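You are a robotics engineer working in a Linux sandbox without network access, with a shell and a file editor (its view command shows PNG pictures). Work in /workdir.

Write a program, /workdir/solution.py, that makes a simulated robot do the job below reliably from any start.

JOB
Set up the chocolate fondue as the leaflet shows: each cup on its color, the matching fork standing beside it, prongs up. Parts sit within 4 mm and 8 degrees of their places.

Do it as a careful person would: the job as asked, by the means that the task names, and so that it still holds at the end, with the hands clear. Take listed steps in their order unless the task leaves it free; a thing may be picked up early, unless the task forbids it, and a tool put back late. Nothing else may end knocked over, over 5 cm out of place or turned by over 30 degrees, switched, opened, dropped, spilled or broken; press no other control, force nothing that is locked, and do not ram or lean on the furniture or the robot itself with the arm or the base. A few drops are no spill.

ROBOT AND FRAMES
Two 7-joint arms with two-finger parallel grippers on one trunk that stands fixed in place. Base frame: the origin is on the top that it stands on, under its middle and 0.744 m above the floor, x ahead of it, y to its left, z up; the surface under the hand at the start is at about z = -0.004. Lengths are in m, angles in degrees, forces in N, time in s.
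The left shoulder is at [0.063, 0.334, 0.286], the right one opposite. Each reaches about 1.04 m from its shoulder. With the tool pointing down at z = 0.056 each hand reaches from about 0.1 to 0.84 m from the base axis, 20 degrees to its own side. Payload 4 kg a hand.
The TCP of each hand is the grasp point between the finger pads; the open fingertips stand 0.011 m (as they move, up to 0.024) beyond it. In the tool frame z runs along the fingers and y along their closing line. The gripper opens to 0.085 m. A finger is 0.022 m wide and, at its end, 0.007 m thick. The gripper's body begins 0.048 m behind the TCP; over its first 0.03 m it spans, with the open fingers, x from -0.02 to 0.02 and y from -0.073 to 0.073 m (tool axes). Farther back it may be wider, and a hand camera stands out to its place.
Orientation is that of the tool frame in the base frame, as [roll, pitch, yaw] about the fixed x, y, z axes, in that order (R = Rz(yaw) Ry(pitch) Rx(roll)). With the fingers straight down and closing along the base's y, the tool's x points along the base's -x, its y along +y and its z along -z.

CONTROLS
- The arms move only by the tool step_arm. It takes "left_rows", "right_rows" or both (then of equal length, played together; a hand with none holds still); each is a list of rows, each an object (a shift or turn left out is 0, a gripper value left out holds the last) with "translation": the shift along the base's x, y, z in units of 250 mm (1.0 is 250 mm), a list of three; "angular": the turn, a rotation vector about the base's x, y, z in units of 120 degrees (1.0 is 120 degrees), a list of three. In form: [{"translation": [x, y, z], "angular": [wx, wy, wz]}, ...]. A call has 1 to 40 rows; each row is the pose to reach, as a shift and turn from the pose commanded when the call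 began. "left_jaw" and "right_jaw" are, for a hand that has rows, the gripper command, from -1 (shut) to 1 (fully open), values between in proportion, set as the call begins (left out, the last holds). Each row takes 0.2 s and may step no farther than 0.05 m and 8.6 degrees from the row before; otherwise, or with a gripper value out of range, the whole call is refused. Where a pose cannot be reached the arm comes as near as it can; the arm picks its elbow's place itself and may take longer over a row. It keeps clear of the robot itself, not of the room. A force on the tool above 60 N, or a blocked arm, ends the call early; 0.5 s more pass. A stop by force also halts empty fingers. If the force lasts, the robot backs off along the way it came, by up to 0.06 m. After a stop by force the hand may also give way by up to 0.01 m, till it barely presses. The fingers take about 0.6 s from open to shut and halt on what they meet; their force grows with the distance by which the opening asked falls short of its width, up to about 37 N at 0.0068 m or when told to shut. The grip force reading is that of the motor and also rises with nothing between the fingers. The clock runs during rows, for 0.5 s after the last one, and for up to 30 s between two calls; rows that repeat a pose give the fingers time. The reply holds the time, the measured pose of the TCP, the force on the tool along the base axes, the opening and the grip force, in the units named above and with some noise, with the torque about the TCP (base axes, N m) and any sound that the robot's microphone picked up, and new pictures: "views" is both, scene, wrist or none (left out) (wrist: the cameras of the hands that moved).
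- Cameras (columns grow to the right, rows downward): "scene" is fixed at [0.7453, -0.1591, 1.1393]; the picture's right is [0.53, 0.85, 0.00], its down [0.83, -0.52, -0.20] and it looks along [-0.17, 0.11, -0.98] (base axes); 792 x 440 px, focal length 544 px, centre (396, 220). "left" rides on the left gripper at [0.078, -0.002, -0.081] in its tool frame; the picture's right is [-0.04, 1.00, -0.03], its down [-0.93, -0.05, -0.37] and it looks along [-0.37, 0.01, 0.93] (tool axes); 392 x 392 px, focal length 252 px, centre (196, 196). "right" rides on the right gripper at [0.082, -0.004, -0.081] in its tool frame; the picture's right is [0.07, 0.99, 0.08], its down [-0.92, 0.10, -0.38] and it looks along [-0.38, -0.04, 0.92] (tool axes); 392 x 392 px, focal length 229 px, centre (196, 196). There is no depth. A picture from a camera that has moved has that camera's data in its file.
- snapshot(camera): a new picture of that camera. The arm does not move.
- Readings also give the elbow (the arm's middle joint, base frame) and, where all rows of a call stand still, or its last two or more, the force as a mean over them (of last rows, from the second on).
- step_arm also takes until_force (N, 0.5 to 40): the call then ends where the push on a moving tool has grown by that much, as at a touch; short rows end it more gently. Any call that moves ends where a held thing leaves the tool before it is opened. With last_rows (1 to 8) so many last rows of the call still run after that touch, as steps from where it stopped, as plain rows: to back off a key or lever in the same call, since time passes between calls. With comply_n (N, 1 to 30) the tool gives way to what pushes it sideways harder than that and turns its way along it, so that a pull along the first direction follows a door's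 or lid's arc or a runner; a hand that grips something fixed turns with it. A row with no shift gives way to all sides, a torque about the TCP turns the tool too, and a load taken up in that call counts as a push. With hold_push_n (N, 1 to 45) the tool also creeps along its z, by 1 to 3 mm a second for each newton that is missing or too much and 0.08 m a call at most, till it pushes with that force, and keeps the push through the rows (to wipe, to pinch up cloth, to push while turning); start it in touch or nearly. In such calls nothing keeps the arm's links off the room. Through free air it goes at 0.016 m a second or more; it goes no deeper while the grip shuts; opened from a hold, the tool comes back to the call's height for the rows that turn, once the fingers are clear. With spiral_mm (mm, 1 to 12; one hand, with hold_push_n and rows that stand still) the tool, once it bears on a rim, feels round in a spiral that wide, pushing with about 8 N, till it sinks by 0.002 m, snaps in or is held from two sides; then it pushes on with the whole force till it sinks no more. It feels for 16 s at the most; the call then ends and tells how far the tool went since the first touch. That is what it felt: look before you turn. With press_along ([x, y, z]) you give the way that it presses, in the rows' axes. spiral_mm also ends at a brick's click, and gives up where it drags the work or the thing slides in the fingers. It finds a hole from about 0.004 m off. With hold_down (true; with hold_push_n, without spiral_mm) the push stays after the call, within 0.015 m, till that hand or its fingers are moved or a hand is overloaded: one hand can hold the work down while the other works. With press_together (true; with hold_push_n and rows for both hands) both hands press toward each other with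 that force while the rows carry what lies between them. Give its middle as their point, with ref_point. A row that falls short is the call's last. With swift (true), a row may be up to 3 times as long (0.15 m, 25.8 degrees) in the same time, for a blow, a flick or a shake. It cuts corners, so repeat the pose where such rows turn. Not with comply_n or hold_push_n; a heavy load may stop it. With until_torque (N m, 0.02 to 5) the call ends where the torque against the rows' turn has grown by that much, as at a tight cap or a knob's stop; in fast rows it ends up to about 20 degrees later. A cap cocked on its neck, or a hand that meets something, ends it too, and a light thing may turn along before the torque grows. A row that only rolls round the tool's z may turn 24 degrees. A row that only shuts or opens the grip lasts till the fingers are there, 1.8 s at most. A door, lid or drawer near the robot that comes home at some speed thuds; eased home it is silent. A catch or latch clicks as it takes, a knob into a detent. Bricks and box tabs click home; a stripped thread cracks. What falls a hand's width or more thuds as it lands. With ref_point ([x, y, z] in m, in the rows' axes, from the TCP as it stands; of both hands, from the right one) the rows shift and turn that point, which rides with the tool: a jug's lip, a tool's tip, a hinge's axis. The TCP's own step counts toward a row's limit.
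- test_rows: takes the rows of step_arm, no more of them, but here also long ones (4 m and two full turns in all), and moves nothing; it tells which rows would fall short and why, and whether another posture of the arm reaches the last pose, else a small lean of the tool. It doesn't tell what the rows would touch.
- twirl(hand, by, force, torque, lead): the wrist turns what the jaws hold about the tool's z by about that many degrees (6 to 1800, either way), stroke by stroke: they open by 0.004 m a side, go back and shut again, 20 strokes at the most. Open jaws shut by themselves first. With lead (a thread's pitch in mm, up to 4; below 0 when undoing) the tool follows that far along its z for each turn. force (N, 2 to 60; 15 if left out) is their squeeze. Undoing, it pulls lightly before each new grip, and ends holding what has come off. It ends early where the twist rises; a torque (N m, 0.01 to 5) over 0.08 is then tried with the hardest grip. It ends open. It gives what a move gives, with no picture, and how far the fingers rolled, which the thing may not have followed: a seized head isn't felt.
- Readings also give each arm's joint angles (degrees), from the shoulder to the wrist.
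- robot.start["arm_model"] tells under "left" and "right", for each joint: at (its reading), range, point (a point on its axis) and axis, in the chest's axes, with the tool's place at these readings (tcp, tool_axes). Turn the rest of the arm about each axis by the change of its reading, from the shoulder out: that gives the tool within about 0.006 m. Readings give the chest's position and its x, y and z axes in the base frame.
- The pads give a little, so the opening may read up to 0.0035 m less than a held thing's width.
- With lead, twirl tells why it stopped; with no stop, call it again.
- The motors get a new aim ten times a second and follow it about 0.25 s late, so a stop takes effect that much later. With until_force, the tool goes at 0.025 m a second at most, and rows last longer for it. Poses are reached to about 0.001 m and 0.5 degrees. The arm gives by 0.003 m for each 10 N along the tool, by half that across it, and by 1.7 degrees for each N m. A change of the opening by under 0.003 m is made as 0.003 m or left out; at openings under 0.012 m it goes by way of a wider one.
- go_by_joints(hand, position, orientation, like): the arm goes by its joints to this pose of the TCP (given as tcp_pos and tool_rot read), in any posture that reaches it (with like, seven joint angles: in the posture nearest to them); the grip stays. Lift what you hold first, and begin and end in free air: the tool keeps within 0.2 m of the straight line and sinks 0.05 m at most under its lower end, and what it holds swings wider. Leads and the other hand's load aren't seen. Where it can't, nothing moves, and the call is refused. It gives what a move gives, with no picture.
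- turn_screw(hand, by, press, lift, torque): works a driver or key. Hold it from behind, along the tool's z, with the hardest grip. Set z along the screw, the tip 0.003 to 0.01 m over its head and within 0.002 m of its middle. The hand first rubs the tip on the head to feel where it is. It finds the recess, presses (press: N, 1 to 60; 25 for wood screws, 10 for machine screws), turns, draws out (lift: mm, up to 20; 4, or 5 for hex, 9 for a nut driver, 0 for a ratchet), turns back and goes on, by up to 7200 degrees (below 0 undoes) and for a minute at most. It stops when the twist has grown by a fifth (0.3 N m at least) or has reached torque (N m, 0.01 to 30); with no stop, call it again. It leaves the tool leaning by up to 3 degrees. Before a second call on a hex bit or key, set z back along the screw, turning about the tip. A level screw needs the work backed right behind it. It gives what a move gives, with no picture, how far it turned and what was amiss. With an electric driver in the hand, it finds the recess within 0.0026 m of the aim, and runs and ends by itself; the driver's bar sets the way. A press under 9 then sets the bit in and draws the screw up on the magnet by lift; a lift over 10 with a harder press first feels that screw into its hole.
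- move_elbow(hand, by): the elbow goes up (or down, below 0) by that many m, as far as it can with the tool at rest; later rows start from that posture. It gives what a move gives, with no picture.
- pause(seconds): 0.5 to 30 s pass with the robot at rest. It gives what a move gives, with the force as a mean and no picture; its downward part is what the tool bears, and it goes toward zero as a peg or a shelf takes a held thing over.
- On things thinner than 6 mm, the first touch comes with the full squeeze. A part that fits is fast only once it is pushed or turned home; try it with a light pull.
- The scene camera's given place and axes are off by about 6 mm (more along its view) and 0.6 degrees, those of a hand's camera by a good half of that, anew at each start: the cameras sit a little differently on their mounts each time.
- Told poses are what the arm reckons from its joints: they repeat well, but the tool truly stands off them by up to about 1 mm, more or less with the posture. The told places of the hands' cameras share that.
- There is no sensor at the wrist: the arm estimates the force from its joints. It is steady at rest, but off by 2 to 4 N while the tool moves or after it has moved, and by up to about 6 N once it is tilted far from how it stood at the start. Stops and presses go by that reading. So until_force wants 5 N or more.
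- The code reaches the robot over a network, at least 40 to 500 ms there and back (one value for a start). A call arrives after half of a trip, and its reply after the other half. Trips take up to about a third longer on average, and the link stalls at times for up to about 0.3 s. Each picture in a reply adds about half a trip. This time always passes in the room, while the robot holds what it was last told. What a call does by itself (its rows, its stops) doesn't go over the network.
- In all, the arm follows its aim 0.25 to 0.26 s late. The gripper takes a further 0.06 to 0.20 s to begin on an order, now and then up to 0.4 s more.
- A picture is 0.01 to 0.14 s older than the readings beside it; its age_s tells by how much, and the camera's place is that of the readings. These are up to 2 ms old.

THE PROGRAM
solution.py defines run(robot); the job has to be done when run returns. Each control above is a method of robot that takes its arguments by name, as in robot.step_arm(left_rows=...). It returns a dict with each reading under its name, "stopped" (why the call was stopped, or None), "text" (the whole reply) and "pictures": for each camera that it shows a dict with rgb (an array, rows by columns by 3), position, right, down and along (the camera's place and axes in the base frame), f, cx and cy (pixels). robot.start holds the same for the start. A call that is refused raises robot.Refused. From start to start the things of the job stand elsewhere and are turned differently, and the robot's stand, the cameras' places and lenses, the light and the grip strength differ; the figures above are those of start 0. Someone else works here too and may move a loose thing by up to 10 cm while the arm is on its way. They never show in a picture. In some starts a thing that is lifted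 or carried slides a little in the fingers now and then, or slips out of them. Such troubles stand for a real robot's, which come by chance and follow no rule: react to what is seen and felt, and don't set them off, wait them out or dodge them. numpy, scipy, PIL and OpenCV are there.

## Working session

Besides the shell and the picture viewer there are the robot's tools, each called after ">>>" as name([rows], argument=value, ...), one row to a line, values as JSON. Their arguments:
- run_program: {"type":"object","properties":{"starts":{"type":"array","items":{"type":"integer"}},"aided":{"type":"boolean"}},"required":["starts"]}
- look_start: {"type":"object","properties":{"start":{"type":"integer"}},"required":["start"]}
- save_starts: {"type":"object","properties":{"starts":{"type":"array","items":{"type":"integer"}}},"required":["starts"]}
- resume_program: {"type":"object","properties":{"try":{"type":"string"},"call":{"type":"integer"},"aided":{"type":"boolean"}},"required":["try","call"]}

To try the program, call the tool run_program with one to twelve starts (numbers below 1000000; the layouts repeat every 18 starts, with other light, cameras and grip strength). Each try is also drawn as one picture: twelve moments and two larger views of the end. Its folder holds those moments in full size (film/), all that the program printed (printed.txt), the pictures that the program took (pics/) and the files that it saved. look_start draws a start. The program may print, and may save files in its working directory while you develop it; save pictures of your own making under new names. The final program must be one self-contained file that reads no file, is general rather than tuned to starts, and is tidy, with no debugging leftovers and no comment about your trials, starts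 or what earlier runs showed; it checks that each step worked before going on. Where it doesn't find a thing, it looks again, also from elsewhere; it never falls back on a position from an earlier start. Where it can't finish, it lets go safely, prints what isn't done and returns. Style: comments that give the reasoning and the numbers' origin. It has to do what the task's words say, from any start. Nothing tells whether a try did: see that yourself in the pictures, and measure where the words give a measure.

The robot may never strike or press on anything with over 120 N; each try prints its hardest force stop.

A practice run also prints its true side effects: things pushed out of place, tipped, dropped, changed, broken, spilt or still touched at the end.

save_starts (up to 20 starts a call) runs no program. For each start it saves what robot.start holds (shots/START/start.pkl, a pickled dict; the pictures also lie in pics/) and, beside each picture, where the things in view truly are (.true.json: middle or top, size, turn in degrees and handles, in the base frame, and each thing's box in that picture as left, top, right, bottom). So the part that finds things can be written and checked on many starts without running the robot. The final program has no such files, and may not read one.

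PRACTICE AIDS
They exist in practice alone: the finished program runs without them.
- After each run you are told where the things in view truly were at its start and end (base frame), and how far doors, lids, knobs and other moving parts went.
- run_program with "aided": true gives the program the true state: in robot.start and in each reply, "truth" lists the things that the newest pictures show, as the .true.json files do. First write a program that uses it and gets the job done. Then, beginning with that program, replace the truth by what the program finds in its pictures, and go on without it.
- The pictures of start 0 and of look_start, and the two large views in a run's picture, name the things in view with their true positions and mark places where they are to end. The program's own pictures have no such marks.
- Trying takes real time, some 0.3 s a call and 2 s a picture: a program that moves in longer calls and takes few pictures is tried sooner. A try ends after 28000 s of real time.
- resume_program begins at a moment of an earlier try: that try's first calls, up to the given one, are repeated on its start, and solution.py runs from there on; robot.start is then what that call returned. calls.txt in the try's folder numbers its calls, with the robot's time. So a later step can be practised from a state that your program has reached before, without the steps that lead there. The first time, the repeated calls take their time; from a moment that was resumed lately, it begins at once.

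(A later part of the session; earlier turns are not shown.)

```bash
cd /workdir && cat dev/p1_geom.py dev/p2_kin.py dev/p3_shapes.py dev/p4_arm.py
```

```text
import collections
import copy
import itertools

import cv2
import numpy as np
from scipy import ndimage
from scipy.optimize import least_squares, linear_sum_assignment
from scipy.spatial.transform import Rotation

MM = 0.001
X, Y, Z = np.eye(3)
DOWN = np.diag([-1.0, 1.0, -1.0])  # the tool with its fingers down, closing along the base's y


# ---------------------------------------------------------------- geometry

def unit(v):
    v = np.asarray(v, float)
    return v / np.maximum(np.linalg.norm(v, axis=-1, keepdims=True), 1e-12)


def norm(v):
    return np.sqrt(np.einsum("...i,...i", v, v))


def merit_of(finding):
    return finding[0]


def wrap(degrees, period=360.0):
    return (degrees + period / 2) % period - period / 2


def turn(axis, degrees):
    return cv2.Rodrigues(unit(axis) * np.radians(degrees))[0]


def rotvec(matrix):
    """Rotation vector in degrees."""
    return Rotation.from_matrix(matrix).as_rotvec(degrees=True)


def heading(v):
    return float(np.degrees(np.arctan2(v[1], v[0])))


def spun(pose, degrees, point):
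    """The pose turned about the vertical through the point."""
    return Pose(point, turn(Z, degrees)) @ pose.shifted(-np.asarray(point))


def angle_between(a, b):
    return float(np.degrees(np.arccos(np.clip(unit(a) @ unit(b), -1, 1))))


class Pose:
    """A rigid placement: pose @ pose chains two of them, pose(points) carries points along."""

    def __init__(self, p=(0, 0, 0), R=np.eye(3)):
        self.p, self.R = np.array(p, float), np.array(R, float)

    def __matmul__(self, other):
        return Pose(self.p + self.R @ other.p, self.R @ other.R)

    def __call__(self, points):
        return np.asarray(points) @ self.R.T + self.p

    def inverse(self):
        return Pose(-self.p @ self.R, self.R.T)

    def shifted(self, by):
        return Pose(self.p + by, self.R)

    def nudged(self, six):
        """Shifted by six[:3] (m) and turned by six[3:] (rad), along its own axes."""
        return self @ Pose(six[:3], cv2.Rodrigues(np.array(six[3:6], float))[0])

    @property
    def axis(self):
        return self.R[:, 2]


# ---------------------------------------------------------------- the arm's joints

def about(axis, degrees):
    """A stack of rotations about the y or z axis."""
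    c, s = np.cos(np.radians(degrees)), np.sin(np.radians(degrees))
    i, j, k = (2, 0, 1) if axis == "y" else (0, 1, 2)
    R = np.zeros(c.shape + (3, 3))
    R[..., i, i], R[..., i, j], R[..., j, i], R[..., j, j], R[..., k, k] = c, -s, s, c, 1
    return R


class Chain:
    """An arm as ball joint, elbow, ball joint, with the lengths and senses of its told model.

    This leaves out side offsets of about 1 cm. It only has to tell which poses are in reach and
    in which posture; the robot solves the exact angles itself."""

    SWIVELS = np.array([0.0, 20, -20, 40, -40, 60, -60])  # of the elbow, from straight up
    MARGINS = np.array([15.0, 10, 15, 6, 15, 9, 18])  # kept to the joints' limits, degrees
    LEAST_BEND = 24.0  # a straighter elbow makes small tool moves into large joint moves

    def __init__(self, model, chest):
        point, axis = chest(model["point"]), np.array(model["axis"]) @ chest.R.T
        tcp, at = chest(model["tcp"]), np.array(model["at"])
        self.shoulder = np.append(point[0, :2], point[1, 2])
        links = [point[3] - point[1], point[5] - point[3], tcp - point[5]]
        self.upper, self.fore, self.hand = norm(links)
        self.sense = np.ones(7)
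        self.sense[::2] = np.sign(np.sum(axis[::2] * np.array([Z] + links), axis=1))
        limits = np.array(model["range"])
        self.low, self.high = limits[:, 0] + self.MARGINS, limits[:, 1] - self.MARGINS
        self.low[3] = self.LEAST_BEND
        self.flange = np.eye(3)
        self.flange = self.forward(at)[3].T @ chest.R @ np.array(model["tool_axes"]).T

    def forward(self, q):
        """Elbow, wrist, TCP and tool rotation at these readings."""
        a = np.moveaxis(q * self.sense, -1, 0)
        R = about("z", a[0]) @ about("y", a[1])
        elbow = self.shoulder + self.upper * R[..., 2]
        R = R @ about("z", a[2]) @ about("y", a[3])
        wrist = elbow + self.fore * R[..., 2]
        R = R @ about("z", a[4]) @ about("y", a[5]) @ about("z", a[6]) @ self.flange
        return elbow, wrist, wrist + self.hand * R[..., 2], R

    def postures(self, p, R):
        """Joint angles [pose, swivel, 7] for stacked tool poses, and the degrees each has to spare."""
        reach = p - self.hand * R[..., 2] - self.shoulder
        d = norm(reach)[:, None, None]
        along = unit(reach)[:, None]
        up = unit(Z - along * along[..., 2:])
        swivel = np.radians(self.SWIVELS)[:, None]
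        out = up * np.cos(swivel) + np.cross(along, up) * np.sin(swivel)
        foot = (self.upper ** 2 - self.fore ** 2 + d ** 2) / (2 * d)
        upper = along * foot + out * np.sqrt(np.maximum(self.upper ** 2 - foot ** 2, 0))
        tool = (R @ self.flange.T)[:, None]
        frame, angles = np.eye(3), []
        for link in (upper, reach[:, None] - upper, np.broadcast_to(tool[..., 2], upper.shape)):
            v = (unit(link)[..., None, :] @ frame)[..., 0, :]
            angles += [np.degrees(np.arctan2(v[..., 1], v[..., 0])),
                       np.degrees(np.arccos(np.clip(v[..., 2], -1, 1)))]
            if len(angles) != 4:  # of a ball joint's two solutions, the one that is less twisted
                flip = np.abs(angles[-2]) > 120
                angles[-2:] = wrap(angles[-2] + 180 * flip), np.where(flip, -1, 1) * angles[-1]
            frame = frame @ about("z", angles[-2]) @ about("y", angles[-1])
        roll = np.swapaxes(frame, -1, -2) @ tool
        angles.append(np.degrees(np.arctan2(roll[..., 1, 0], roll[..., 0, 0])))
        q = np.stack(angles, -1) * self.sense
        spare = np.minimum(q - self.low, self.high - q).min(-1)
        # With joint 6 near zero two axes line up, and joints 5 and 7 would whirl.
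        return q, np.minimum(spare, np.abs(q[..., 5]) - 15)

    def easiest(self, p, R, drop=0.0):
        """For each pose, the best posture from which the tool can go straight down by drop.

        Also returns its strain: near 0 at ease, infinite out of reach."""
        (q, spare), (q_low, spare_low) = self.postures(p, R), self.postures(p - drop * Z, R)
        spare = np.min([spare, spare_low, 35 - np.abs(q_low - q).max(-1)], 0)
        strain = (self.SWIVELS / 50) ** 2 + np.sum((q[..., 2::2] / (90, 200, 150)) ** 2, -1)
        strain += 2 * np.exp(-np.abs(spare) / 8) + (q[..., 5] < 0)
        strain[spare < 0] = np.inf
        best = np.arange(len(p)), strain.argmin(1)
        return q[best], strain[best]

    def raised(self, pose, q, heights):
        """Pose and posture with the tool at least at each height, by the least moves of the joints."""
        error = pose.p - self.forward(q)[2]
        for height in heights:
            if height > pose.p[2] + 3 * MM:
                _, _, tcp, R = self.forward(q + np.eye(8, 7, -1))
                marks = np.hstack([tcp, 0.15 * R[..., 0], 0.15 * R[..., 2]])
                slopes, rise = marks[1:] - marks[0], min(height - pose.p[2], 0.02)
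                for _ in range(2):  # the second time without the joints that would pass their limits
                    move = np.linalg.solve(slopes @ slopes.T + 2e-7 * np.eye(7), slopes[:, 2] * rise)
                    slopes[np.where(move > 0, q > self.high, q < self.low)] = 0
                q = q + move
                pose = Pose(*self.forward(q)[2:]).shifted(error)
            yield pose, q

    def sweep(self, start, q_start, end, q_end):
        """Joints, TCPs and tool rotations on the straight way in joint space between two poses."""
        q = np.linspace(q_start, q_end, int(np.abs(q_end - q_start).max() / 2) + 3)
        _, _, p, R = self.forward(q)
        R[-1] = end.R
        return q, p + np.linspace(start.p - p[0], end.p - p[-1], len(q)), R


# ---------------------------------------------------------------- shapes

def circle(radius, z=0.0, count=32):
    a = (np.arange(count) + 0.5) * 2 * np.pi / count
    return np.stack([radius * np.cos(a), radius * np.sin(a), np.full(count, float(z))], 1)


class Solid:
    """A rectangle (half sides) grown by a radius that follows a (height, radius) profile.

    With no rectangle that is a turned shape. With a wall it is hollow and open at both ends."""

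    def __init__(self, profile, half=(0, 0), wall=0.0, bore=0.0, place=Pose()):
        self.heights, self.radii = np.array(profile, float).T
        self.half, self.wall, self.bore, self.place = np.append(half, 0), wall, bore, place
        self.points = np.vstack([self.ring(r, z) for z, r in profile])

    def scaled(self, by):
        return Solid(np.stack([self.heights, self.radii], 1) * by, self.half[:2] * by, self.wall * by,
                     self.bore * by, Pose(self.place.p * by, self.place.R))

    def ring(self, radius, z):
        ring = circle(radius, z)
        return self.place(ring + np.sign(circle(1)) * self.half)

    def skin(self, step=0.015):
        """Points all over its side, about a step apart."""
        low, high = self.heights[[0, -1]]
        rings = []
        for z in np.linspace(low, high, int((high - low) / step) + 2):
            ring = self.ring(np.interp(z, self.heights, self.radii), z)
            way = np.append(0, np.cumsum(norm(np.diff(ring, axis=0))))
            at = np.linspace(0, way[-1], int(way[-1] / step) + 5)
            rings.append(np.stack([np.interp(at, way, column) for column in ring.T], 1))
        return np.vstack(rings)

    def distance(self, points):
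        """From the surface; below 0 inside."""
        p = self.place.inverse()(points)
        corner = np.abs(p[..., :2]) - self.half[:2]
        out = norm(np.maximum(corner, 0)) + np.minimum(corner.max(-1), 0)
        out = out - np.interp(p[..., 2], self.heights, self.radii)
        if self.wall:
            out = np.maximum(out, -out - self.wall)
        if self.bore:
            out = np.maximum(out, self.bore - norm(p[..., :2]))
        over = np.maximum(self.heights[0] - p[..., 2], p[..., 2] - self.heights[-1])
        return np.hypot(np.maximum(out, 0), np.maximum(over, 0)) + np.minimum(np.maximum(out, over), 0)


def gaps(things, points, radii=0.0):
    """For each set of points or balls, its least distance from each thing; exact up to 4 cm."""
    columns = []
    for thing in things:
        gap = np.ones(points.shape[:-1])
        near = norm(points - thing.pose.p) - radii < thing.kind.extent + 0.04
        if near.any():
            gap[near] = thing.kind.distance(thing.pose.inverse()(points[near]))
        columns.append(np.min(gap - radii, -1))
    return np.stack(columns, -1)


def fingertip(opening):
    """How far the tips stand beyond the TCP: 11 mm open, 24.5 mm shut, on links 57 mm long."""
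    return np.sqrt(0.05715 ** 2 - (opening / 2 - 0.0055) ** 2) - 0.0326


def finger_balls(opening):
    """Rows of (x, y, z, radius) in the tool frame that fill both fingers and their linkages."""
    w, tip = opening / 2 / MM, fingertip(opening) / MM
    balls = [(x, w + 3.5, tip - 3.5, 3.5) for x in (-8, 0, 8)]
    balls += [(x, w + 6.5, tip - back, 6.5) for x in (-5.5, 0, 5.5) for back in (11, 19, 27, 35)]
    for t in np.linspace(0, 1, 4):
        y, z = (1 - t) * (w + 13) + t * 58, (1 - t) * (tip - 48) - t * 75
        balls += [(x, y, z, 13) for x in (-7, 7)]
    balls = np.array(balls) * MM
    return np.vstack([balls, balls * (1, -1, 1, 1)])


def hand_balls(camera):
    """The rest of the hand, 5 to 10 mm oversize: palm, body, wrist, back box, camera and bracket."""
    x, y, z = camera / MM
    return MM * np.array(
        [(0, side, -72, 24) for side in (-25, 0, 25)]
        + [(0, 0, -120, 46), (0, 0, -150, 46)] + [(0, 0, -back, 56) for back in (190, 230, 270, 310)]
        + [(-40, side, -back, 20) for side in (-15, 15) for back in (97, 112)]
        + [(x + 4, y, z - 14, 27), (55, 0, -112, 20)])


# ---------------------------------------------------------------- one arm

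class Trouble(Exception):
    """A step did not go as planned; the caller looks again and tries anew."""


def tool_rotation(spin, tilt=0.0):
    """Fingers down and the camera on the side opposite the heading spin; tilt leans them toward it."""
    return turn(Z, spin) @ turn(Y, -tilt) @ DOWN


def pad_axes(tool):
    """Level axes with y along the tool's closing line."""
    return turn(Z, heading(tool.R[:, 1]) - 90)


def stacked(poses):
    return np.array([pose.p for pose in poses]), np.array([pose.R for pose in poses])


def subdivide(poses, step):
    """The way through these poses, the first left out, in steps that a row may take."""
    rows = []
    for a, b in zip(poses, poses[1:]):
        w = rotvec(b.R @ a.R.T)
        count = int(np.ceil(max(norm(b.p - a.p) / step, norm(w) / 8.0) - 1e-6))
        rows += [Pose(a.p + t * (b.p - a.p), turn(w, t * norm(w)) @ a.R)
                 for t in np.arange(1, count + 1) / max(count, 1)]
    return rows or poses[-1:]


def leeway(gap):
    """Where a sweep begins close to a thing, it may stay about that close. Below 0 if it comes closer."""
    return np.min(gap - np.minimum(gap[0] - 3 * MM, 6 * MM))


class Arm:
    FULL_OPENING = 0.085
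    TOUCH = 6.0  # N; the force reading wanders by up to 4 N
    ROOM = 0.018  # kept to everything on the way from place to place

    def __init__(self, robot, side):
        self.robot, self.side = robot, side
        start = robot.start
        chest = Pose(start["chest position"], np.array(start["chest axes"]).T)
        self.chain = Chain(start["arm_model"][side], chest)
        self.mount_error = np.zeros(6)  # of its camera, as Pose.nudged takes it
        self.offset = np.zeros(3)  # makes its readings agree with the other arm's
        self.load = None  # what it holds, with its pose in the tool frame
        self.read(start)
        self.camera = self.pose.inverse()(start["pictures"][side]["position"])
        self.balls = hand_balls(self.camera)
        # Rows count from the commanded pose. Following that, rather than the reading, keeps the
        # arm's half millimetre of scatter from adding up.
        self.aim = self.pose
        outward = np.sign(self.chain.shoulder[1])
        self.home = Pose(self.chain.shoulder + (0.31, 0.21 * outward, 0.05), tool_rotation(180))
        # The other arm waits at its own home, inside an upright slab from its shoulder to its hand.
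        slab = Kind("arm", MM, "any", [Solid([(0, 95), (500, 95)], half=(200, 0))])
        self.neighbour = Thing(slab, Pose((self.chain.shoulder + self.home.p) * (0.5, -0.5, 0.5),
                                          turn(Z, -self.bearing(self.home.p))))

    def read(self, reply):
        def own(name):
            return np.array(reply[f"{self.side}_{name}"])

        rotation = Rotation.from_euler("xyz", own("tool_rot"), True).as_matrix()
        self.pose = Pose(own("tcp_pos") + self.offset, rotation)
        self.opening, self.joints = float(own("opening")), own("joint angles")

    def correct(self, mount_error, offset):
        self.pose, self.aim = (pose.shifted(offset - self.offset) for pose in (self.pose, self.aim))
        self.mount_error, self.offset = mount_error, offset

    def bearing(self, point):
        return heading(point - self.chain.shoulder)

    def picture(self):
        return View(self.robot.snapshot(camera=self.side)["pictures"][self.side], self)

    def play(self, rows, opening=None, **options):
        """Send these poses as rows. Returns why the robot stopped early, or None."""
        if opening is not None:
            options[self.side + "_jaw"] = float(np.clip(2 * opening / self.FULL_OPENING - 1, -1, 1))
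        options[self.side + "_rows"] = [
            {"translation": ((row.p - self.aim.p) / 0.25).tolist(),
             "angular": (rotvec(row.R @ self.aim.R.T) / 120).tolist()} for row in rows]
        try:
            reply = self.robot.step_arm(**options)
        except self.robot.Refused as refusal:
            raise Trouble(str(refusal)) from refusal
        self.read(reply)
        way = unit(rows[-1].p - self.aim.p)
        reached = self.aim.shifted(way * (way @ (self.pose.p - self.aim.p)))
        self.settle(reached if reply["stopped"] else rows[-1])
        return reply["stopped"]

    def settle(self, aim):
        """Take aim as the commanded pose, unless the reading shows that the arm is elsewhere."""
        off, turned = self.pose.p - aim.p, rotvec(self.pose.R @ aim.R.T)
        share = 0.2 if norm(off) < 3 * MM and norm(turned) < 1.5 else 1.0
        self.aim = Pose(aim.p + share * off, turn(turned, share * norm(turned)) @ aim.R)

    def move(self, *poses, step=0.04, opening=None):
        stopped = self.play(subdivide([self.aim, *poses], step), opening)
        if stopped:
            raise Trouble(stopped)

    def feel(self, pose):
        """Creep toward the pose until the tool meets something. Returns the way that is left."""
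        way = unit(pose.p - self.aim.p)
        self.play(subdivide([self.aim, pose], 2 * MM), until_force=self.TOUCH)
        return float(way @ (pose.p - self.pose.p))

    def set_opening(self, opening):
        self.play([self.aim], opening)

    def posture(self, pose, drop=0.0):
        return self.chain.easiest(*stacked([pose]), drop)[0][0]

    def go_by_joints(self, pose, like):
        """This takes no notice of the things on the table; travel() does."""
        angles = Rotation.from_matrix(pose.R).as_euler("xyz", True)
        reply = self.robot.go_by_joints(hand=self.side, position=(pose.p - self.offset).tolist(),
                                        orientation=angles.tolist(), like=like.tolist())
        self.read(reply)
        self.settle(pose)
        if reply["stopped"]:
            raise Trouble(reply["stopped"])

    def clearance(self, q, p, R, things, opening, load=None):
        """For stacked postures and tool poses, the gap from hand, forearm and load to each thing."""
        balls = [self.balls, finger_balls(opening)]
        if load is not None:
            balls.append(np.pad(load.pose(load.kind.skin), ((0, 0), (0, 1))))
        balls = np.vstack(balls)
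        elbow, wrist = self.chain.forward(q)[0], p - self.chain.hand * R[..., 2]
        forearm = np.stack([wrist + t * (elbow - wrist) for t in np.linspace(0.2, 1, 5)], 1)
        centres = np.hstack([p[:, None] + balls[:, :3] @ np.swapaxes(R, 1, 2), forearm])
        return gaps(things + [self.neighbour], centres, np.append(balls[:, 3], [0.065] * 5))

    def routes(self, start, end):
        """Lists of stations: up, across and down, ever higher; then by way of random postures."""
        heights = np.arange(min(start[0].p[2], end[0].p[2], 0.4), 0.45, 0.012)
        ups, overs = (list(self.chain.raised(*station, heights)) for station in (start, end))
        for up, over in zip(ups, overs):
            yield start, up, over, end
        random, at_ease = np.random.default_rng(0), self.posture(self.home)
        for k, m in random.integers(len(heights), size=(300, 2)):
            q = random.normal((ups[k][1] + overs[m][1] + at_ease) / 3, 20)
            q = np.clip(q, self.chain.low, self.chain.high)
            via = Pose(*self.chain.forward(q)[2:])
            if np.all(np.abs(via.p - (0.5, 0, 0.3)) < (0.25, 0.5, 0.2)):  # over the table
                yield start, ups[k], (via, q), overs[m], end

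    def way_to(self, goal, things, drop):
        """The sweeps of the lowest clear way, on which a lost load falls least, or None."""
        best = -0.012, None  # where no way has all the room, a third of it will do
        for stations in self.routes((self.aim, self.joints), (goal, self.posture(goal, drop))):
            legs = [self.chain.sweep(*a, *b) for a, b in zip(stations, stations[1:])]
            rise, *across, fall = (self.clearance(*leg, things, self.opening, self.load) for leg in legs)
            spare = min(np.vstack(across).min() - self.ROOM, 3 * leeway(rise), 3 * leeway(fall[::-1]))
            if spare >= 0:
                return legs
            best = max(best, (spare, legs), key=merit_of)
        return best[1]

    def way_out(self, things):
        """Of many short sweeps at random, the one that gains the most room."""
        found, error = [], self.aim.p - self.chain.forward(self.joints)[2]
        for q in np.random.default_rng(0).normal(self.joints, 7, (400, 7)):
            q = np.clip(q, self.chain.low, self.chain.high)
            leg = self.chain.sweep(self.aim, self.joints, Pose(*self.chain.forward(q)[2:]).shifted(error), q)
            gap = self.clearance(*leg, things, self.opening, self.load)
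            found += [(-np.exp(-gap[-1] / 0.01).sum(), leg)] * bool(leeway(gap) > 0)
        if not found:
            raise Trouble("the arm is hemmed in")
        return max(found, key=merit_of)[1]

    def hop(self, q, p, R):
        """Follow a piece of a sweep. Where the robot refuses the whole of it, it takes the halves."""
        try:
            self.go_by_joints(Pose(p[-1], R[-1]), q[-1])
        except self.robot.Refused:
            if len(q) < 4:
                return self.move(Pose(p[-1], R[-1]))
            for half in np.array_split(np.arange(len(q)), 2):
                self.hop(q[half], p[half], R[half])

    def travel(self, goal, things, drop=0.0):
        """Go to a pose, clear of the things and in a posture that lets the tool go down by drop."""
        for tried in range(4):
            if tried:
                self.hop(*self.way_out(things))
            legs = self.way_to(goal, things, drop)
            if legs:
                break
        else:
            raise Trouble("there is no clear way")
        # For a long sweep the robot may pick a way of its own, above all with a load: so go in hops.
        for q, p, R in legs:
            hops = int(np.ceil(np.abs(q[-1] - q[0]).max() / (35 if self.load else 55)))
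            for piece in np.array_split(np.arange(1, len(q)), hops) if hops else ():
                self.hop(q[piece], p[piece], R[piece])
        if norm(self.pose.p - goal.p) > 5 * MM:
            raise Trouble("the arm fell short")
```

```bash
cd /workdir && cat dev/lg.sh dev/odd.py dev/calls.py dev/st.py dev/z_log.py dev/z_drop.py; . dev/lg.sh; lg 023_77 215 420 | cut -c1-200
```

```text
lg () 
{ 
    awk -v a=$2 -v b=$3 '$1>=a && $1<=b' runs/${1/_/_start}/log.txt | cut -c1-130
}
"""anomalies in the logs of a run"""
import sys,re,glob,pickle,numpy as np
for d in sorted(glob.glob(f'runs/{sys.argv[1]}_start*')):
    if sys.argv[2:] and d.split('start')[1] not in sys.argv[2:]: continue
    print('==',d); cur=''; out=[]; feels=0; pf=''
    for l in open(d+'/log.txt'):
        w=l.split()
        if 'TAKE' in l or 'ALIGN' in l:
            if feels>2: out.append(f'{cur} feels{feels}')
            cur=w[0]+' '+re.sub(r' (left|right).*','',' '.join(w[3:])); feels=0
        if 'feel left' in l: feels+=1
        if len(w)>3 and w[2]=='fit':
            pf=w[3]
            if pf in('take','inspect') and float(w[4])<.45: out.append(f'{w[0]} {pf} share {w[4]}')
        m=re.search(r'err\[(.*?)\] tilt (\d+)/(\d+)',l)
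        if m:
            e=np.array(m[1].split(),float)
            if np.linalg.norm(e)>2.5 or abs(int(m[2])-int(m[3]))>3: out.append(f"{w[0]} {pf} {' '.join(w[2:4]) if 'grip' not in l else cur} {e} {m[2]}/{m[3]}")
        if re.search('PRINT|HEARD|STOPPED|REFUSED|False|Traceback|SLOW|SEARCHED|ROLL',l): out.append(re.sub(' +',' ',l.strip())[:110])
    print(' | '.join(out[:40]))
import pickle,sys,numpy as np
np.set_printoptions(suppress=True,linewidth=200)
R=pickle.load(open('runs/'+sys.argv[1].replace('_','_start')+'/rec.pkl','rb'))
for rg in sys.argv[2:]:
  a,b=map(int,rg.split('-'))
  for n in range(a,min(b+1,len(R))):
    name,k,rep=R[n]; s=k.get('hand') or k.get('camera') or ('left' if 'left_rows' in k else 'right')
    if name=='snapshot': print(n,'snap',s); continue
    ex=f"like{np.round(k['like']).astype(int)} to{np.round(k['position'],3)}" if 'like' in k else f"r{len(k.get(s+'_rows',[]))}"+(' feel' if 'until_force' in k else '')+(f" jaw{k[s+'_jaw']:.2f}" if s+'_jaw' in k else '')
    if isinstance(rep,str): print(n,s[0],ex,'REFUSED',rep[:60]); continue
    print(n,s[0],f"{rep['clock']:.0f}s",ex,'>',np.round(rep[s+'_tcp_pos'],3),np.round(rep[s+'_joint angles']).astype(int),'F',np.round(rep[s+'_contact_force']).astype(int),f"o{rep[s+'_opening']*1000:.1f}",(rep['stopped'] or '')[-70:] if 'until_force' not in k else '')
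exec(open('dev/rec.py').read())
def state(run,n):
    """the scene as it was at the last travel begun at or before call n"""
    d='runs/'+run.replace('_','_start'); ST=pickle.load(open(d+'/states.pkl','rb')); s=ST[max(k for k in ST if k<=n)]
    r=Rec(run); sc=Scene(r.arms); size=s['size']; K=sc.kinds=catalogue(size); sc.leaflets=[]; sc.rec=r
    for nm,half,p,R in s['fx']:
        t=Thing(tray(half/MM) if nm=='tray' else K[nm],Pose(p,R))
        if nm=='table': sc.table=t
        elif nm=='board': sc.board=t
        elif nm!='pillar': getattr(sc,nm+'s').append(t)
    for nm,pose,seat,sink,play,seated,origin in s['parts']:
        P=Part(K[nm],seat/size,sink/size,play/MM); P.pose=pose and Pose(*pose); P.seated=seated; P.origin=origin and Pose(*origin); sc.parts.append(P)
    for a,(aim,j,o,load,me,off) in zip(sc.arms,s['arms']):
        a.correct(me,off); a.pose=a.aim=Pose(*aim); a.joints=j; a.opening=o; a.load=load and Thing(K[load[0]],Pose(*load[1]))
    return sc,sc.arms[s['side']=='right'],Pose(*s['goal'])


# ================= development logging only
import pickle as _pk, sys as _sys, traceback as _tb, time as _tm
_L=[]; _REC=[]; _S=dict(n=0,truth=[],known={},clock=0)
def _log(*a): _L.append(f"{_S['n']:4d} {_S['clock']:5.0f} "+' '.join(str(x) for x in a))
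_print=print
def print(*a): _log('PRINT',*a); _print(_S['n'],*a)
class _R:
    def __init__(s,r): s._r=r; s.start=r.start; s.Refused=r.Refused; s.note('start',{},r.start)
    def note(s,name,k,rep):
        d={a:b for a,b in rep.items() if a not in('pictures','text')}; d['pictures']={c:{a:b for a,b in p.items() if a!='rgb'} for c,p in rep.get('pictures',{}).items()}
        _REC.append((name,k,d)); _S['clock']=rep.get('clock',_S['clock'])
        if rep.get('heard'): _log('HEARD',rep['heard'])
        if rep.get('stopped') and 'until_force' not in k: _log('STOPPED',name,rep['stopped'])
        if rep.get('truth') and rep.get('pictures'):
            _S['truth']=rep['truth']
    def __getattr__(s,name):
        def f(**k):
            _S['n']+=1
            try: rep=getattr(s._r,name)(**k)
            except s.Refused as e: _REC.append((name,k,str(e))); _log('REFUSED',name,e); raise
            last=next(r[2] for r in _REC[::-1] if 'clock' in r[2] and 'left_tcp_pos' in r[2]); cpu=_tm.process_time()-_S.get('t',0); _S['t']=_tm.process_time()
            if name=='go_by_joints' and _REC[-1][0]!='snapshot':
                j=k['hand']+'_joint angles'; dq=np.abs(np.subtract(rep[j],last[j])).max(); dt=rep['clock']-last['clock']-cpu; off=np.abs(np.subtract(rep[j],k['like'])).max()
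                if dt>2+dq/20 or off>15: _log('SLOW',f'dq{dq:.0f} dt{dt:.1f} off{off:.0f}')
            s.note(name,k,rep); return rep
        return f
def _true(kind,pose):
    nm=kind.name.split(); tt=[x for x in _S['truth'] if nm[0] in x['name'].split() and nm[-1]==x['name'].split()[-1]]
    if not tt or pose is None: return ''
    c=pose((0,-25*kind.size*(kind.name=='pot'),-12*kind.size if kind.name=='board' else kind.height/2)); t=min(tt,key=lambda x:norm(c-x['centre']))
    return f"err{((c-t['centre'])*1000).round(1)} tilt {angle_between(pose.axis,Z):.0f}/{t['tilt']} yaw {heading(pose.R[:,0]):.0f}/{t['yaw']:.0f}"
_fit=fit
def fit(features,pose,views,spread,pivot,covers=()):
    p,s=_fit(features,pose,views,spread,pivot,covers)
    f=_sys._getframe(1); names=[]
    while f and len(names)<4: names.append(f.f_code.co_name); f=f.f_back
    if not {'find','calibrate','find_tray','search','set_on_floor'}&set(names):
        d=pivot.inverse()@p@pose.inverse()@pivot
        _log('  fit',[n for n in names if n[0]!='<' and n not in('refit','g')][0],f'{s:.2f} v{len(views)}',(d.p*1000).round(1),rotvec(d.R).round(1))
    return p,s
def _wrap(owner,name,after=None,before=None):
    old=owner[name] if isinstance(owner,dict) else getattr(owner,name)
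    def g(*a,**k):
        if before: before(*a)
        r=old(*a,**k)
        if after: after(r,*a)
        return r
    owner.__setitem__(name,g) if isinstance(owner,dict) else setattr(owner,name,g)
_G=globals()
_wrap(_G,'find',lambda r,kind,*a:_sys._getframe(2).f_code.co_name=='sweep' or _log('  find',kind.name,[round(x[0],2) for x in r[:6 if kind.name=='post' else 3]],r[0][1](kind.middle).round(3) if r else ''))
_wrap(_G,'find_tray',lambda r,*a:_log('  tray',round(r[0],2),r[1] and r[1].kind.solids[0].half,r[1] and r[1].pose.p.round(3)))
_wrap(_G,'calibrate',lambda r,*a:_log('calibrate',r[0].p.round(4),round(heading(r[0].R[:,0]),1),round(r[1]*1000,4),round(r[2],2)))
_wrap(Scene,'refit',lambda r,s,part,*a:_log('   ',part.kind.name,_true(part.kind,r[0])) if _S['truth'] and _sys._getframe(2).f_code.co_name!='search' else 0)
_wrap(Scene,'search',lambda r,s,p,v:_log('SEARCHED',p.kind.name,p.pose and p.centre.round(3),_true(p.kind,p.pose)),lambda s,p,v:_log('SEARCH',p.kind.name))
_wrap(_G,'roll_clear',before=lambda *a:_log('ROLL'))
_wrap(Scene,'find_board',before=lambda *a:_log('FIND_BOARD'))
_wrap(Transfer,'take',lambda r,s:_log('  took',s.arm.opening),lambda s:_log('TAKE',s.part.kind.name,s.arm.side,s.part.centre.round(3),'tilt',round(angle_between((s.part.pose@s.grasp.tool).axis,-Z))))
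_wrap(Transfer,'check_grip',lambda r,s,v:_log('    grip',s.arm.opening,_true(s.part.kind,s.arm.pose@s.arm.load.pose)))
_wrap(Transfer,'set_down',before=lambda s,p:_log('SET_DOWN',p.p.round(3)))
_wrap(Arm,'feel',lambda r,s,p:_log('  feel left',round(r*1000,1),((s.pose.p-p.p)[:2]*1000).round(1)))
_wrap(_G,'inspect',lambda r,sc,part,v:_log('  inspect',part.kind.name,part.seated,part.pose and round(misplacement(sc,part,part.pose),2)))
_wrap(_G,'align_prongs',lambda r,sc,f:_log('  aligned',r),lambda sc,f:_log('ALIGN',f.kind.name))
_wrap(Arm,'set_opening',lambda r,s,o:_log('  shut',s.opening,_REC[-1][2][s.side+'_grip_force']) if s.opening>o+.0005 or o==0 else 0)
_ST={}
def _state(sc,arm,goal,*a):
    P=lambda p:p and (p.p.copy(),p.R.copy())
    _ST[_S['n']]=dict(size=sc.kinds['board'].size,fx=[(f.kind.name,f.kind.solids[0].half[:2],*P(f.pose)) for f in sc.things() if not isinstance(f,Part)],
        parts=[(p.kind.name,P(p.pose),p.seat.p,p.sink,p.play,p.seated,P(p.origin)) for p in sc.parts],side=arm.side,goal=P(goal),
        arms=[(P(a.aim),a.joints,a.opening,a.load and (a.load.kind.name,P(a.load.pose)),a.mount_error,a.offset) for a in sc.arms])
_wrap(Scene,'travel',before=_state)
_run=run
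def run(robot):
    np.set_printoptions(suppress=True); t=_tm.process_time()
    try: _run(_R(robot))
    except Exception: _log(_tb.format_exc()); _print(_tb.format_exc()[-900:])
    finally:
        _print('calls',_S['n'],'clock',_S['clock'],'cpu',round(_tm.process_time()-t))
        if not _S.get('replay'): open('log.txt','w').write('\n'.join(_L)+'\n'); _pk.dump(_REC,open('rec.pkl','wb')); _pk.dump(_ST,open('states.pkl','wb'))

# ================= development only: let go of some parts in mid-carry to practise the recovery
_D={}
_gbj=Arm.go_by_joints
def _drop(a,pose,like):
    if not _D:
        r=_D['r']=np.random.default_rng(int(a.robot.start['pictures']['left']['rgb'].sum()))
        _D['todo']={'fork':int(r.integers(6)),'cup' if r.random()<.5 else 'post':int(r.integers(4)),str(r.choice(['holder','light','rest','pot'])):0}; _D['load']=None
    _gbj(a,pose,like)
    if a.load:
        s=a.load.sort
        if a.load is not _D['load']:
            _D['load']=a.load; _D['hop']=int(_D['r'].integers(1,3)) if _D['todo'].get(s)==0 else -1
            if s in _D['todo']: _D['todo'][s]-=1
        if _D['hop']==0:
            print('DROP',a.load.kind.name,a.pose.p.round(3))
            a.set_opening(a.opening+.02); a.set_opening(0); raise Trouble('dropped')
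        _D['hop']-=1
Arm.go_by_joints=_drop
 215   376   feel left 0.1 [0.1 0. ]
 216   377   shut 0.0116 38.6
 217   378   took 0.0116
 220   383 PRINT DROP post [ 0.414 -0.064  0.153]
 222   386   shut 0.0 31.1
 224   388 PRINT post: dropped
 253   423 FIND_BOARD
 253   423   fit fit_board 0.83 v5 [0.  0.1 0. ] [0. 0. 0.]
 253   423   fit fit_board 0.83 v5 [-0. -0.  0.] [0. 0. 0.]
 253   423   fit fit_board 0.81 v5 [-8.6  7.4  0. ] [ 0.   0.  -1.5]
 253   423   fit fit_board 0.83 v5 [-0.  0.  0.] [0. 0. 0.]
 253   423   find block [0.74, 0.29, 0.27] [0.576 0.388 0.005]
 253   423   find rest [0.67, 0.33, 0.23] [0.448 0.408 0.008]
 253   423   find pot [0.8, 0.33, 0.29] [0.449 0.269 0.028]
 253   423   find red fork [0.84, 0.65, 0.64] [ 0.507 -0.375  0.003]
 253   423   find orange fork [0.82, 0.66, 0.65] [ 0.415 -0.26   0.003]
 253   423   find yellow fork [0.78, 0.65, 0.61] [ 0.5   -0.448 -0.   ]
 253   423   find green fork [0.84, 0.69, 0.54] [ 0.511 -0.339  0.002]
 253   423   find blue fork [0.85, 0.67, 0.66] [ 0.503 -0.412  0.003]
 253   423   find purple fork [0.8, 0.64, 0.62] [ 0.515 -0.303  0.003]
 253   423   find post [0.24, 0.18, 0.17, 0.16, 0.16, 0.16] [0.489 0.351 0.038]
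 253   423   fit sightings 0.84 v4 [ 0.3 -0.  -1.4] [0. 0. 0.]
 253   423     post err[-0.4  0.4 -0.5] tilt 0/0 yaw 79/108
 253   423   fit sightings 0.06 v5 [-0.1 -0.1 -1.1] [0. 0. 0.]
 253   423     post err[ -8.  -41.   -0.1] tilt 0/0 yaw 79/-143
 253   423   fit sightings 0.83 v3 [ 0.2  0.2 -1.8] [0. 0. 0.]
 253   423     post err[-0.8  0.7 -0.8] tilt 0/0 yaw 79/28
 253   423   fit sightings 0.83 v5 [ 0.2  0.  -1.5] [0. 0. 0.]
 253   423     post err[ 0.2  0.3 -0.6] tilt 0/0 yaw 79/-143
 253   423   find tray [0.67, 0.46, 0.33] [ 0.5   -0.359  0.001]
 253   423   tray 0.85 [0.14643259 0.10843259 0.        ] [ 0.501 -0.357 -0.007]
 253   423   find tray [0.59, 0.36, 0.28] [0.533 0.325 0.001]
 253   423   tray 0.65 [0.15543259 0.11643259 0.        ] [ 0.529  0.329 -0.007]
 253   423     post err[-0.6  0.5  0.9] tilt 0/0 yaw 79/108
 253   423     post err[-0.8  0.6  0.9] tilt 0/0 yaw 79/28
 253   423     post err[0.1 0.2 0.9] tilt 0/0 yaw 79/-143
 253   423     rest err[-0.2 -0.4  1.1] tilt 0/0 yaw 79/-101
 253   423     pot err[-0.1  0.2  1. ] tilt 0/0 yaw -99/-97
 253   423     red fork err[-0.6  0.2 -0.1] tilt 90/90 yaw 174/-96
 253   423     orange fork err[ 0.   0.1 -0.1] tilt 90/90 yaw 2/92
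 253   423     yellow fork err[-0.4 -0.1 -0.1] tilt 90/90 yaw 174/-96
 253   423     green fork 
 253   423     blue fork 
 253   423     purple fork 
 253   423 SEARCH post
 264   466 SEARCHED post [0.592 0.363 0.039] err[-0.5  0.4  0.9] tilt 0/0 yaw 79/108
 264   466 SEARCH post
 310   642     post err[ 0.3  0.1 16.9] tilt 0/0 yaw -0/166
 310   642 SEARCHED post [ 0.414 -0.064  0.059] err[ 0.3  0.1 16.9] tilt 0/0 yaw -0/166
 322   697 FIND_BOARD
 322   697   fit fit_board 0.84 v3 [-0.2  0.   0. ] [ 0.  0. -0.]
 322   697   fit fit_board 0.84 v3 [-0. -0.  0.] [ 0.  0. -0.]
 322   697   fit fit_board 0.83 v3 [7.2 7.9 0. ] [ 0.   0.  -1.5]
 322   697   fit fit_board 0.84 v3 [ 0. -0.  0.] [ 0.  0. -0.]
 322   697   fit inspect 0.67 v3 [-0.1 -0.1  0.1] [0.7 0.3 0.1]
 322   697     red cup err[-0.8 -0.4  0.1] tilt 2/0 yaw -93/-2
 322   697   inspect red cup True 0.21
 322   697   fit inspect 0.73 v3 [0.1 0.3 0.3] [1.5 0.  0.2]
 322   697     orange cup err[-0.3 -0.9  0.2] tilt 2/0 yaw 57/7
 322   697   inspect orange cup True 0.21
 322   697   fit inspect 0.67 v3 [ 0.4 -0.1  0.3] [ 1.2 -0.3 -0.2]
 322   697     yellow cup err[-0.5 -0.2  0.2] tilt 2/0 yaw -18/0
 322   697   inspect yellow cup True 0.2
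 322   697   fit inspect 0.72 v3 [ 0.1 -0.6  0.3] [-1.5 -1.1 -0.2]
 322   697     green cup err[-0.6 -0.7  0.3] tilt 1/0 yaw 72/81
 322   697   inspect green cup True 0.15
 322   697   fit inspect 0.65 v3 [ 0.3 -0.4  0.6] [-1.2 -0.4  0.2]
 322   697     blue cup 
 322   697   inspect blue cup True 0.19
 322   697   fit inspect 0.66 v3 [-0.1 -0.4  0.4] [-1.6  0.5  0.1]
 322   697     purple cup 
 322   697   inspect purple cup True 0.3
 322   697   fit inspect 0.90 v3 [ 0.3 -0.3  0.4] [-0.1 -0.2 -0.2]
 322   697     tea light err[-0.  -0.6  1.2] tilt 0/0 yaw -93/1
 322   697   inspect tea light True 0.19
 322   697 TAKE post left [0.592 0.363 0.039] tilt 0
 328   710   fit take 0.82 v1 [ 0.8  0.6 -0. ] [0. 0. 0.]
 328   710     post err[0.2 1.  0.9] tilt 0/0 yaw 79/108
 330   715   feel left -0.8 [-0.  -0.3]
 331   716   shut 0.0116 38.7
 332   717   took 0.0116
 336   724 SET_DOWN [ 0.552  0.371 -0.003]
 341   730   fit check_grip 0.40 v1 [ 0.2 -0.2  0. ] [-0.1 -0.1 -0. ]
 341   730   fit check_grip 0.58 v1 [ 0.1 -0.3  3.6] [-0.  -0.1  0. ]
 341   730   fit check_grip 0.84 v1 [ 4.6 -0.2 -0.2] [-0.  -3.3 -0. ]
 341   730     grip 0.0116 err[-2.7 -3.4 -4.5] tilt 3/5 yaw 79/107
 343   734   feel left 16.8 [0.2 0.3]
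 345   736 PRINT post: the arm fell short
 373   769 FIND_BOARD
 373   769   fit fit_board 0.84 v5 [0.1 0.1 0. ] [ 0.  0. -0.]
 373   769   fit fit_board 0.84 v5 [-0.  0.  0.] [ 0.  0. -0.]
 373   769   fit fit_board 0.82 v6 [  4.4 -11.9   0. ] [0.  0.  1.4]
 373   769   fit fit_board 0.84 v5 [0. 0. 0.] [0. 0. 0.]
 373   769   find block [0.8, 0.26, 0.24] [0.576 0.387 0.005]
 373   769   find rest [0.68, 0.28, 0.18] [0.448 0.408 0.008]
 373   769   find pot [0.8, 0.28, 0.26] [0.45  0.268 0.028]
 373   769   find red fork [0.83, 0.66, 0.52] [ 0.507 -0.375  0.003]
 373   769   find orange fork [0.84, 0.66, 0.66] [ 0.415 -0.26   0.003]
 373   769   find yellow fork [0.77, 0.62, 0.59] [ 0.5   -0.448  0.001]
 373   769   find green fork [0.82, 0.65, 0.49] [ 0.511 -0.339  0.003]
 373   769   find blue fork [0.85, 0.7, 0.64] [ 0.504 -0.412  0.003]
 373   769   find purple fork [0.76, 0.59, 0.59] [ 0.515 -0.303  0.004]
 373   769   find post [0.31, 0.23, 0.19, 0.19, 0.15, 0.15] [0.615 0.4   0.038]
 373   769   fit sightings 0.09 v3 [ 0.1 -0.2 -1.1] [0. 0. 0.]
 373   769     post err[ -8.4 -41.1   0. ] tilt 0/0 yaw 79/28
 373   769   fit sightings 0.08 v3 [ 0.1 -0.2 -0.9] [0. 0. 0.]
 373   769     post err[ -7.6 -41.5   0.1] tilt 0/0 yaw 79/-143
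 373   769   fit sightings 0.84 v3 [ 0.3  0.2 -1.2] [0. 0. 0.]
 373   769     post err[-0.6  0.4 -0.1] tilt 0/0 yaw 79/28
 373   769   fit sightings 0.82 v3 [ 0.2  0.2 -1.7] [0. 0. 0.]
 373   769     post err[ 0.2  0.1 -0.7] tilt 0/0 yaw 79/-143
 373   769   find tray [0.66, 0.42, 0.32] [ 0.5   -0.36   0.001]
 373   769   tray 0.82 [0.14693259 0.10843259 0.        ] [ 0.5   -0.357 -0.007]
 373   769   find tray [0.53, 0.28, 0.27] [0.534 0.324 0.001]
 373   769   tray 0.7 [0.15593259 0.11643259 0.        ] [ 0.529  0.329 -0.007]
 373   769     post err[-0.6  0.4  0.9] tilt 0/0 yaw 80/28
 373   769     post err[0.2 0.  0.9] tilt 0/0 yaw 79/-143
 373   769     rest err[-0.1 -0.7  1.1] tilt 0/0 yaw 79/-101
 373   769     pot err[-0.1  0.1  1. ] tilt 0/0 yaw -99/-97
 373   769     red fork err[-0.8  0.1 -0.1] tilt 90/90 yaw 174/-96
 373   769     orange fork err[-0.3  0.2 -0.1] tilt 90/90 yaw 2/92
 373   769     yellow fork err[-0.4  0.  -0.1] tilt 90/90 yaw 174/-96
 373   769     green fork 
 373   769     blue fork 
 373   769     purple fork 
 373   769 SEARCH post
 383   810 SEARCHED post [0.6   0.405 0.039] err[-0.6  0.7  0.9] tilt 0/0 yaw 80/28
 383   810 SEARCH post
 394   861     post err[ 0.2 -0.3  1.2] tilt 90/90 yaw -67/117
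 394   861 SEARCHED post [0.572 0.267 0.003] err[ 0.2 -0.3  1.2] tilt 90/90 yaw -67/117
 394   861 SEARCH post
```

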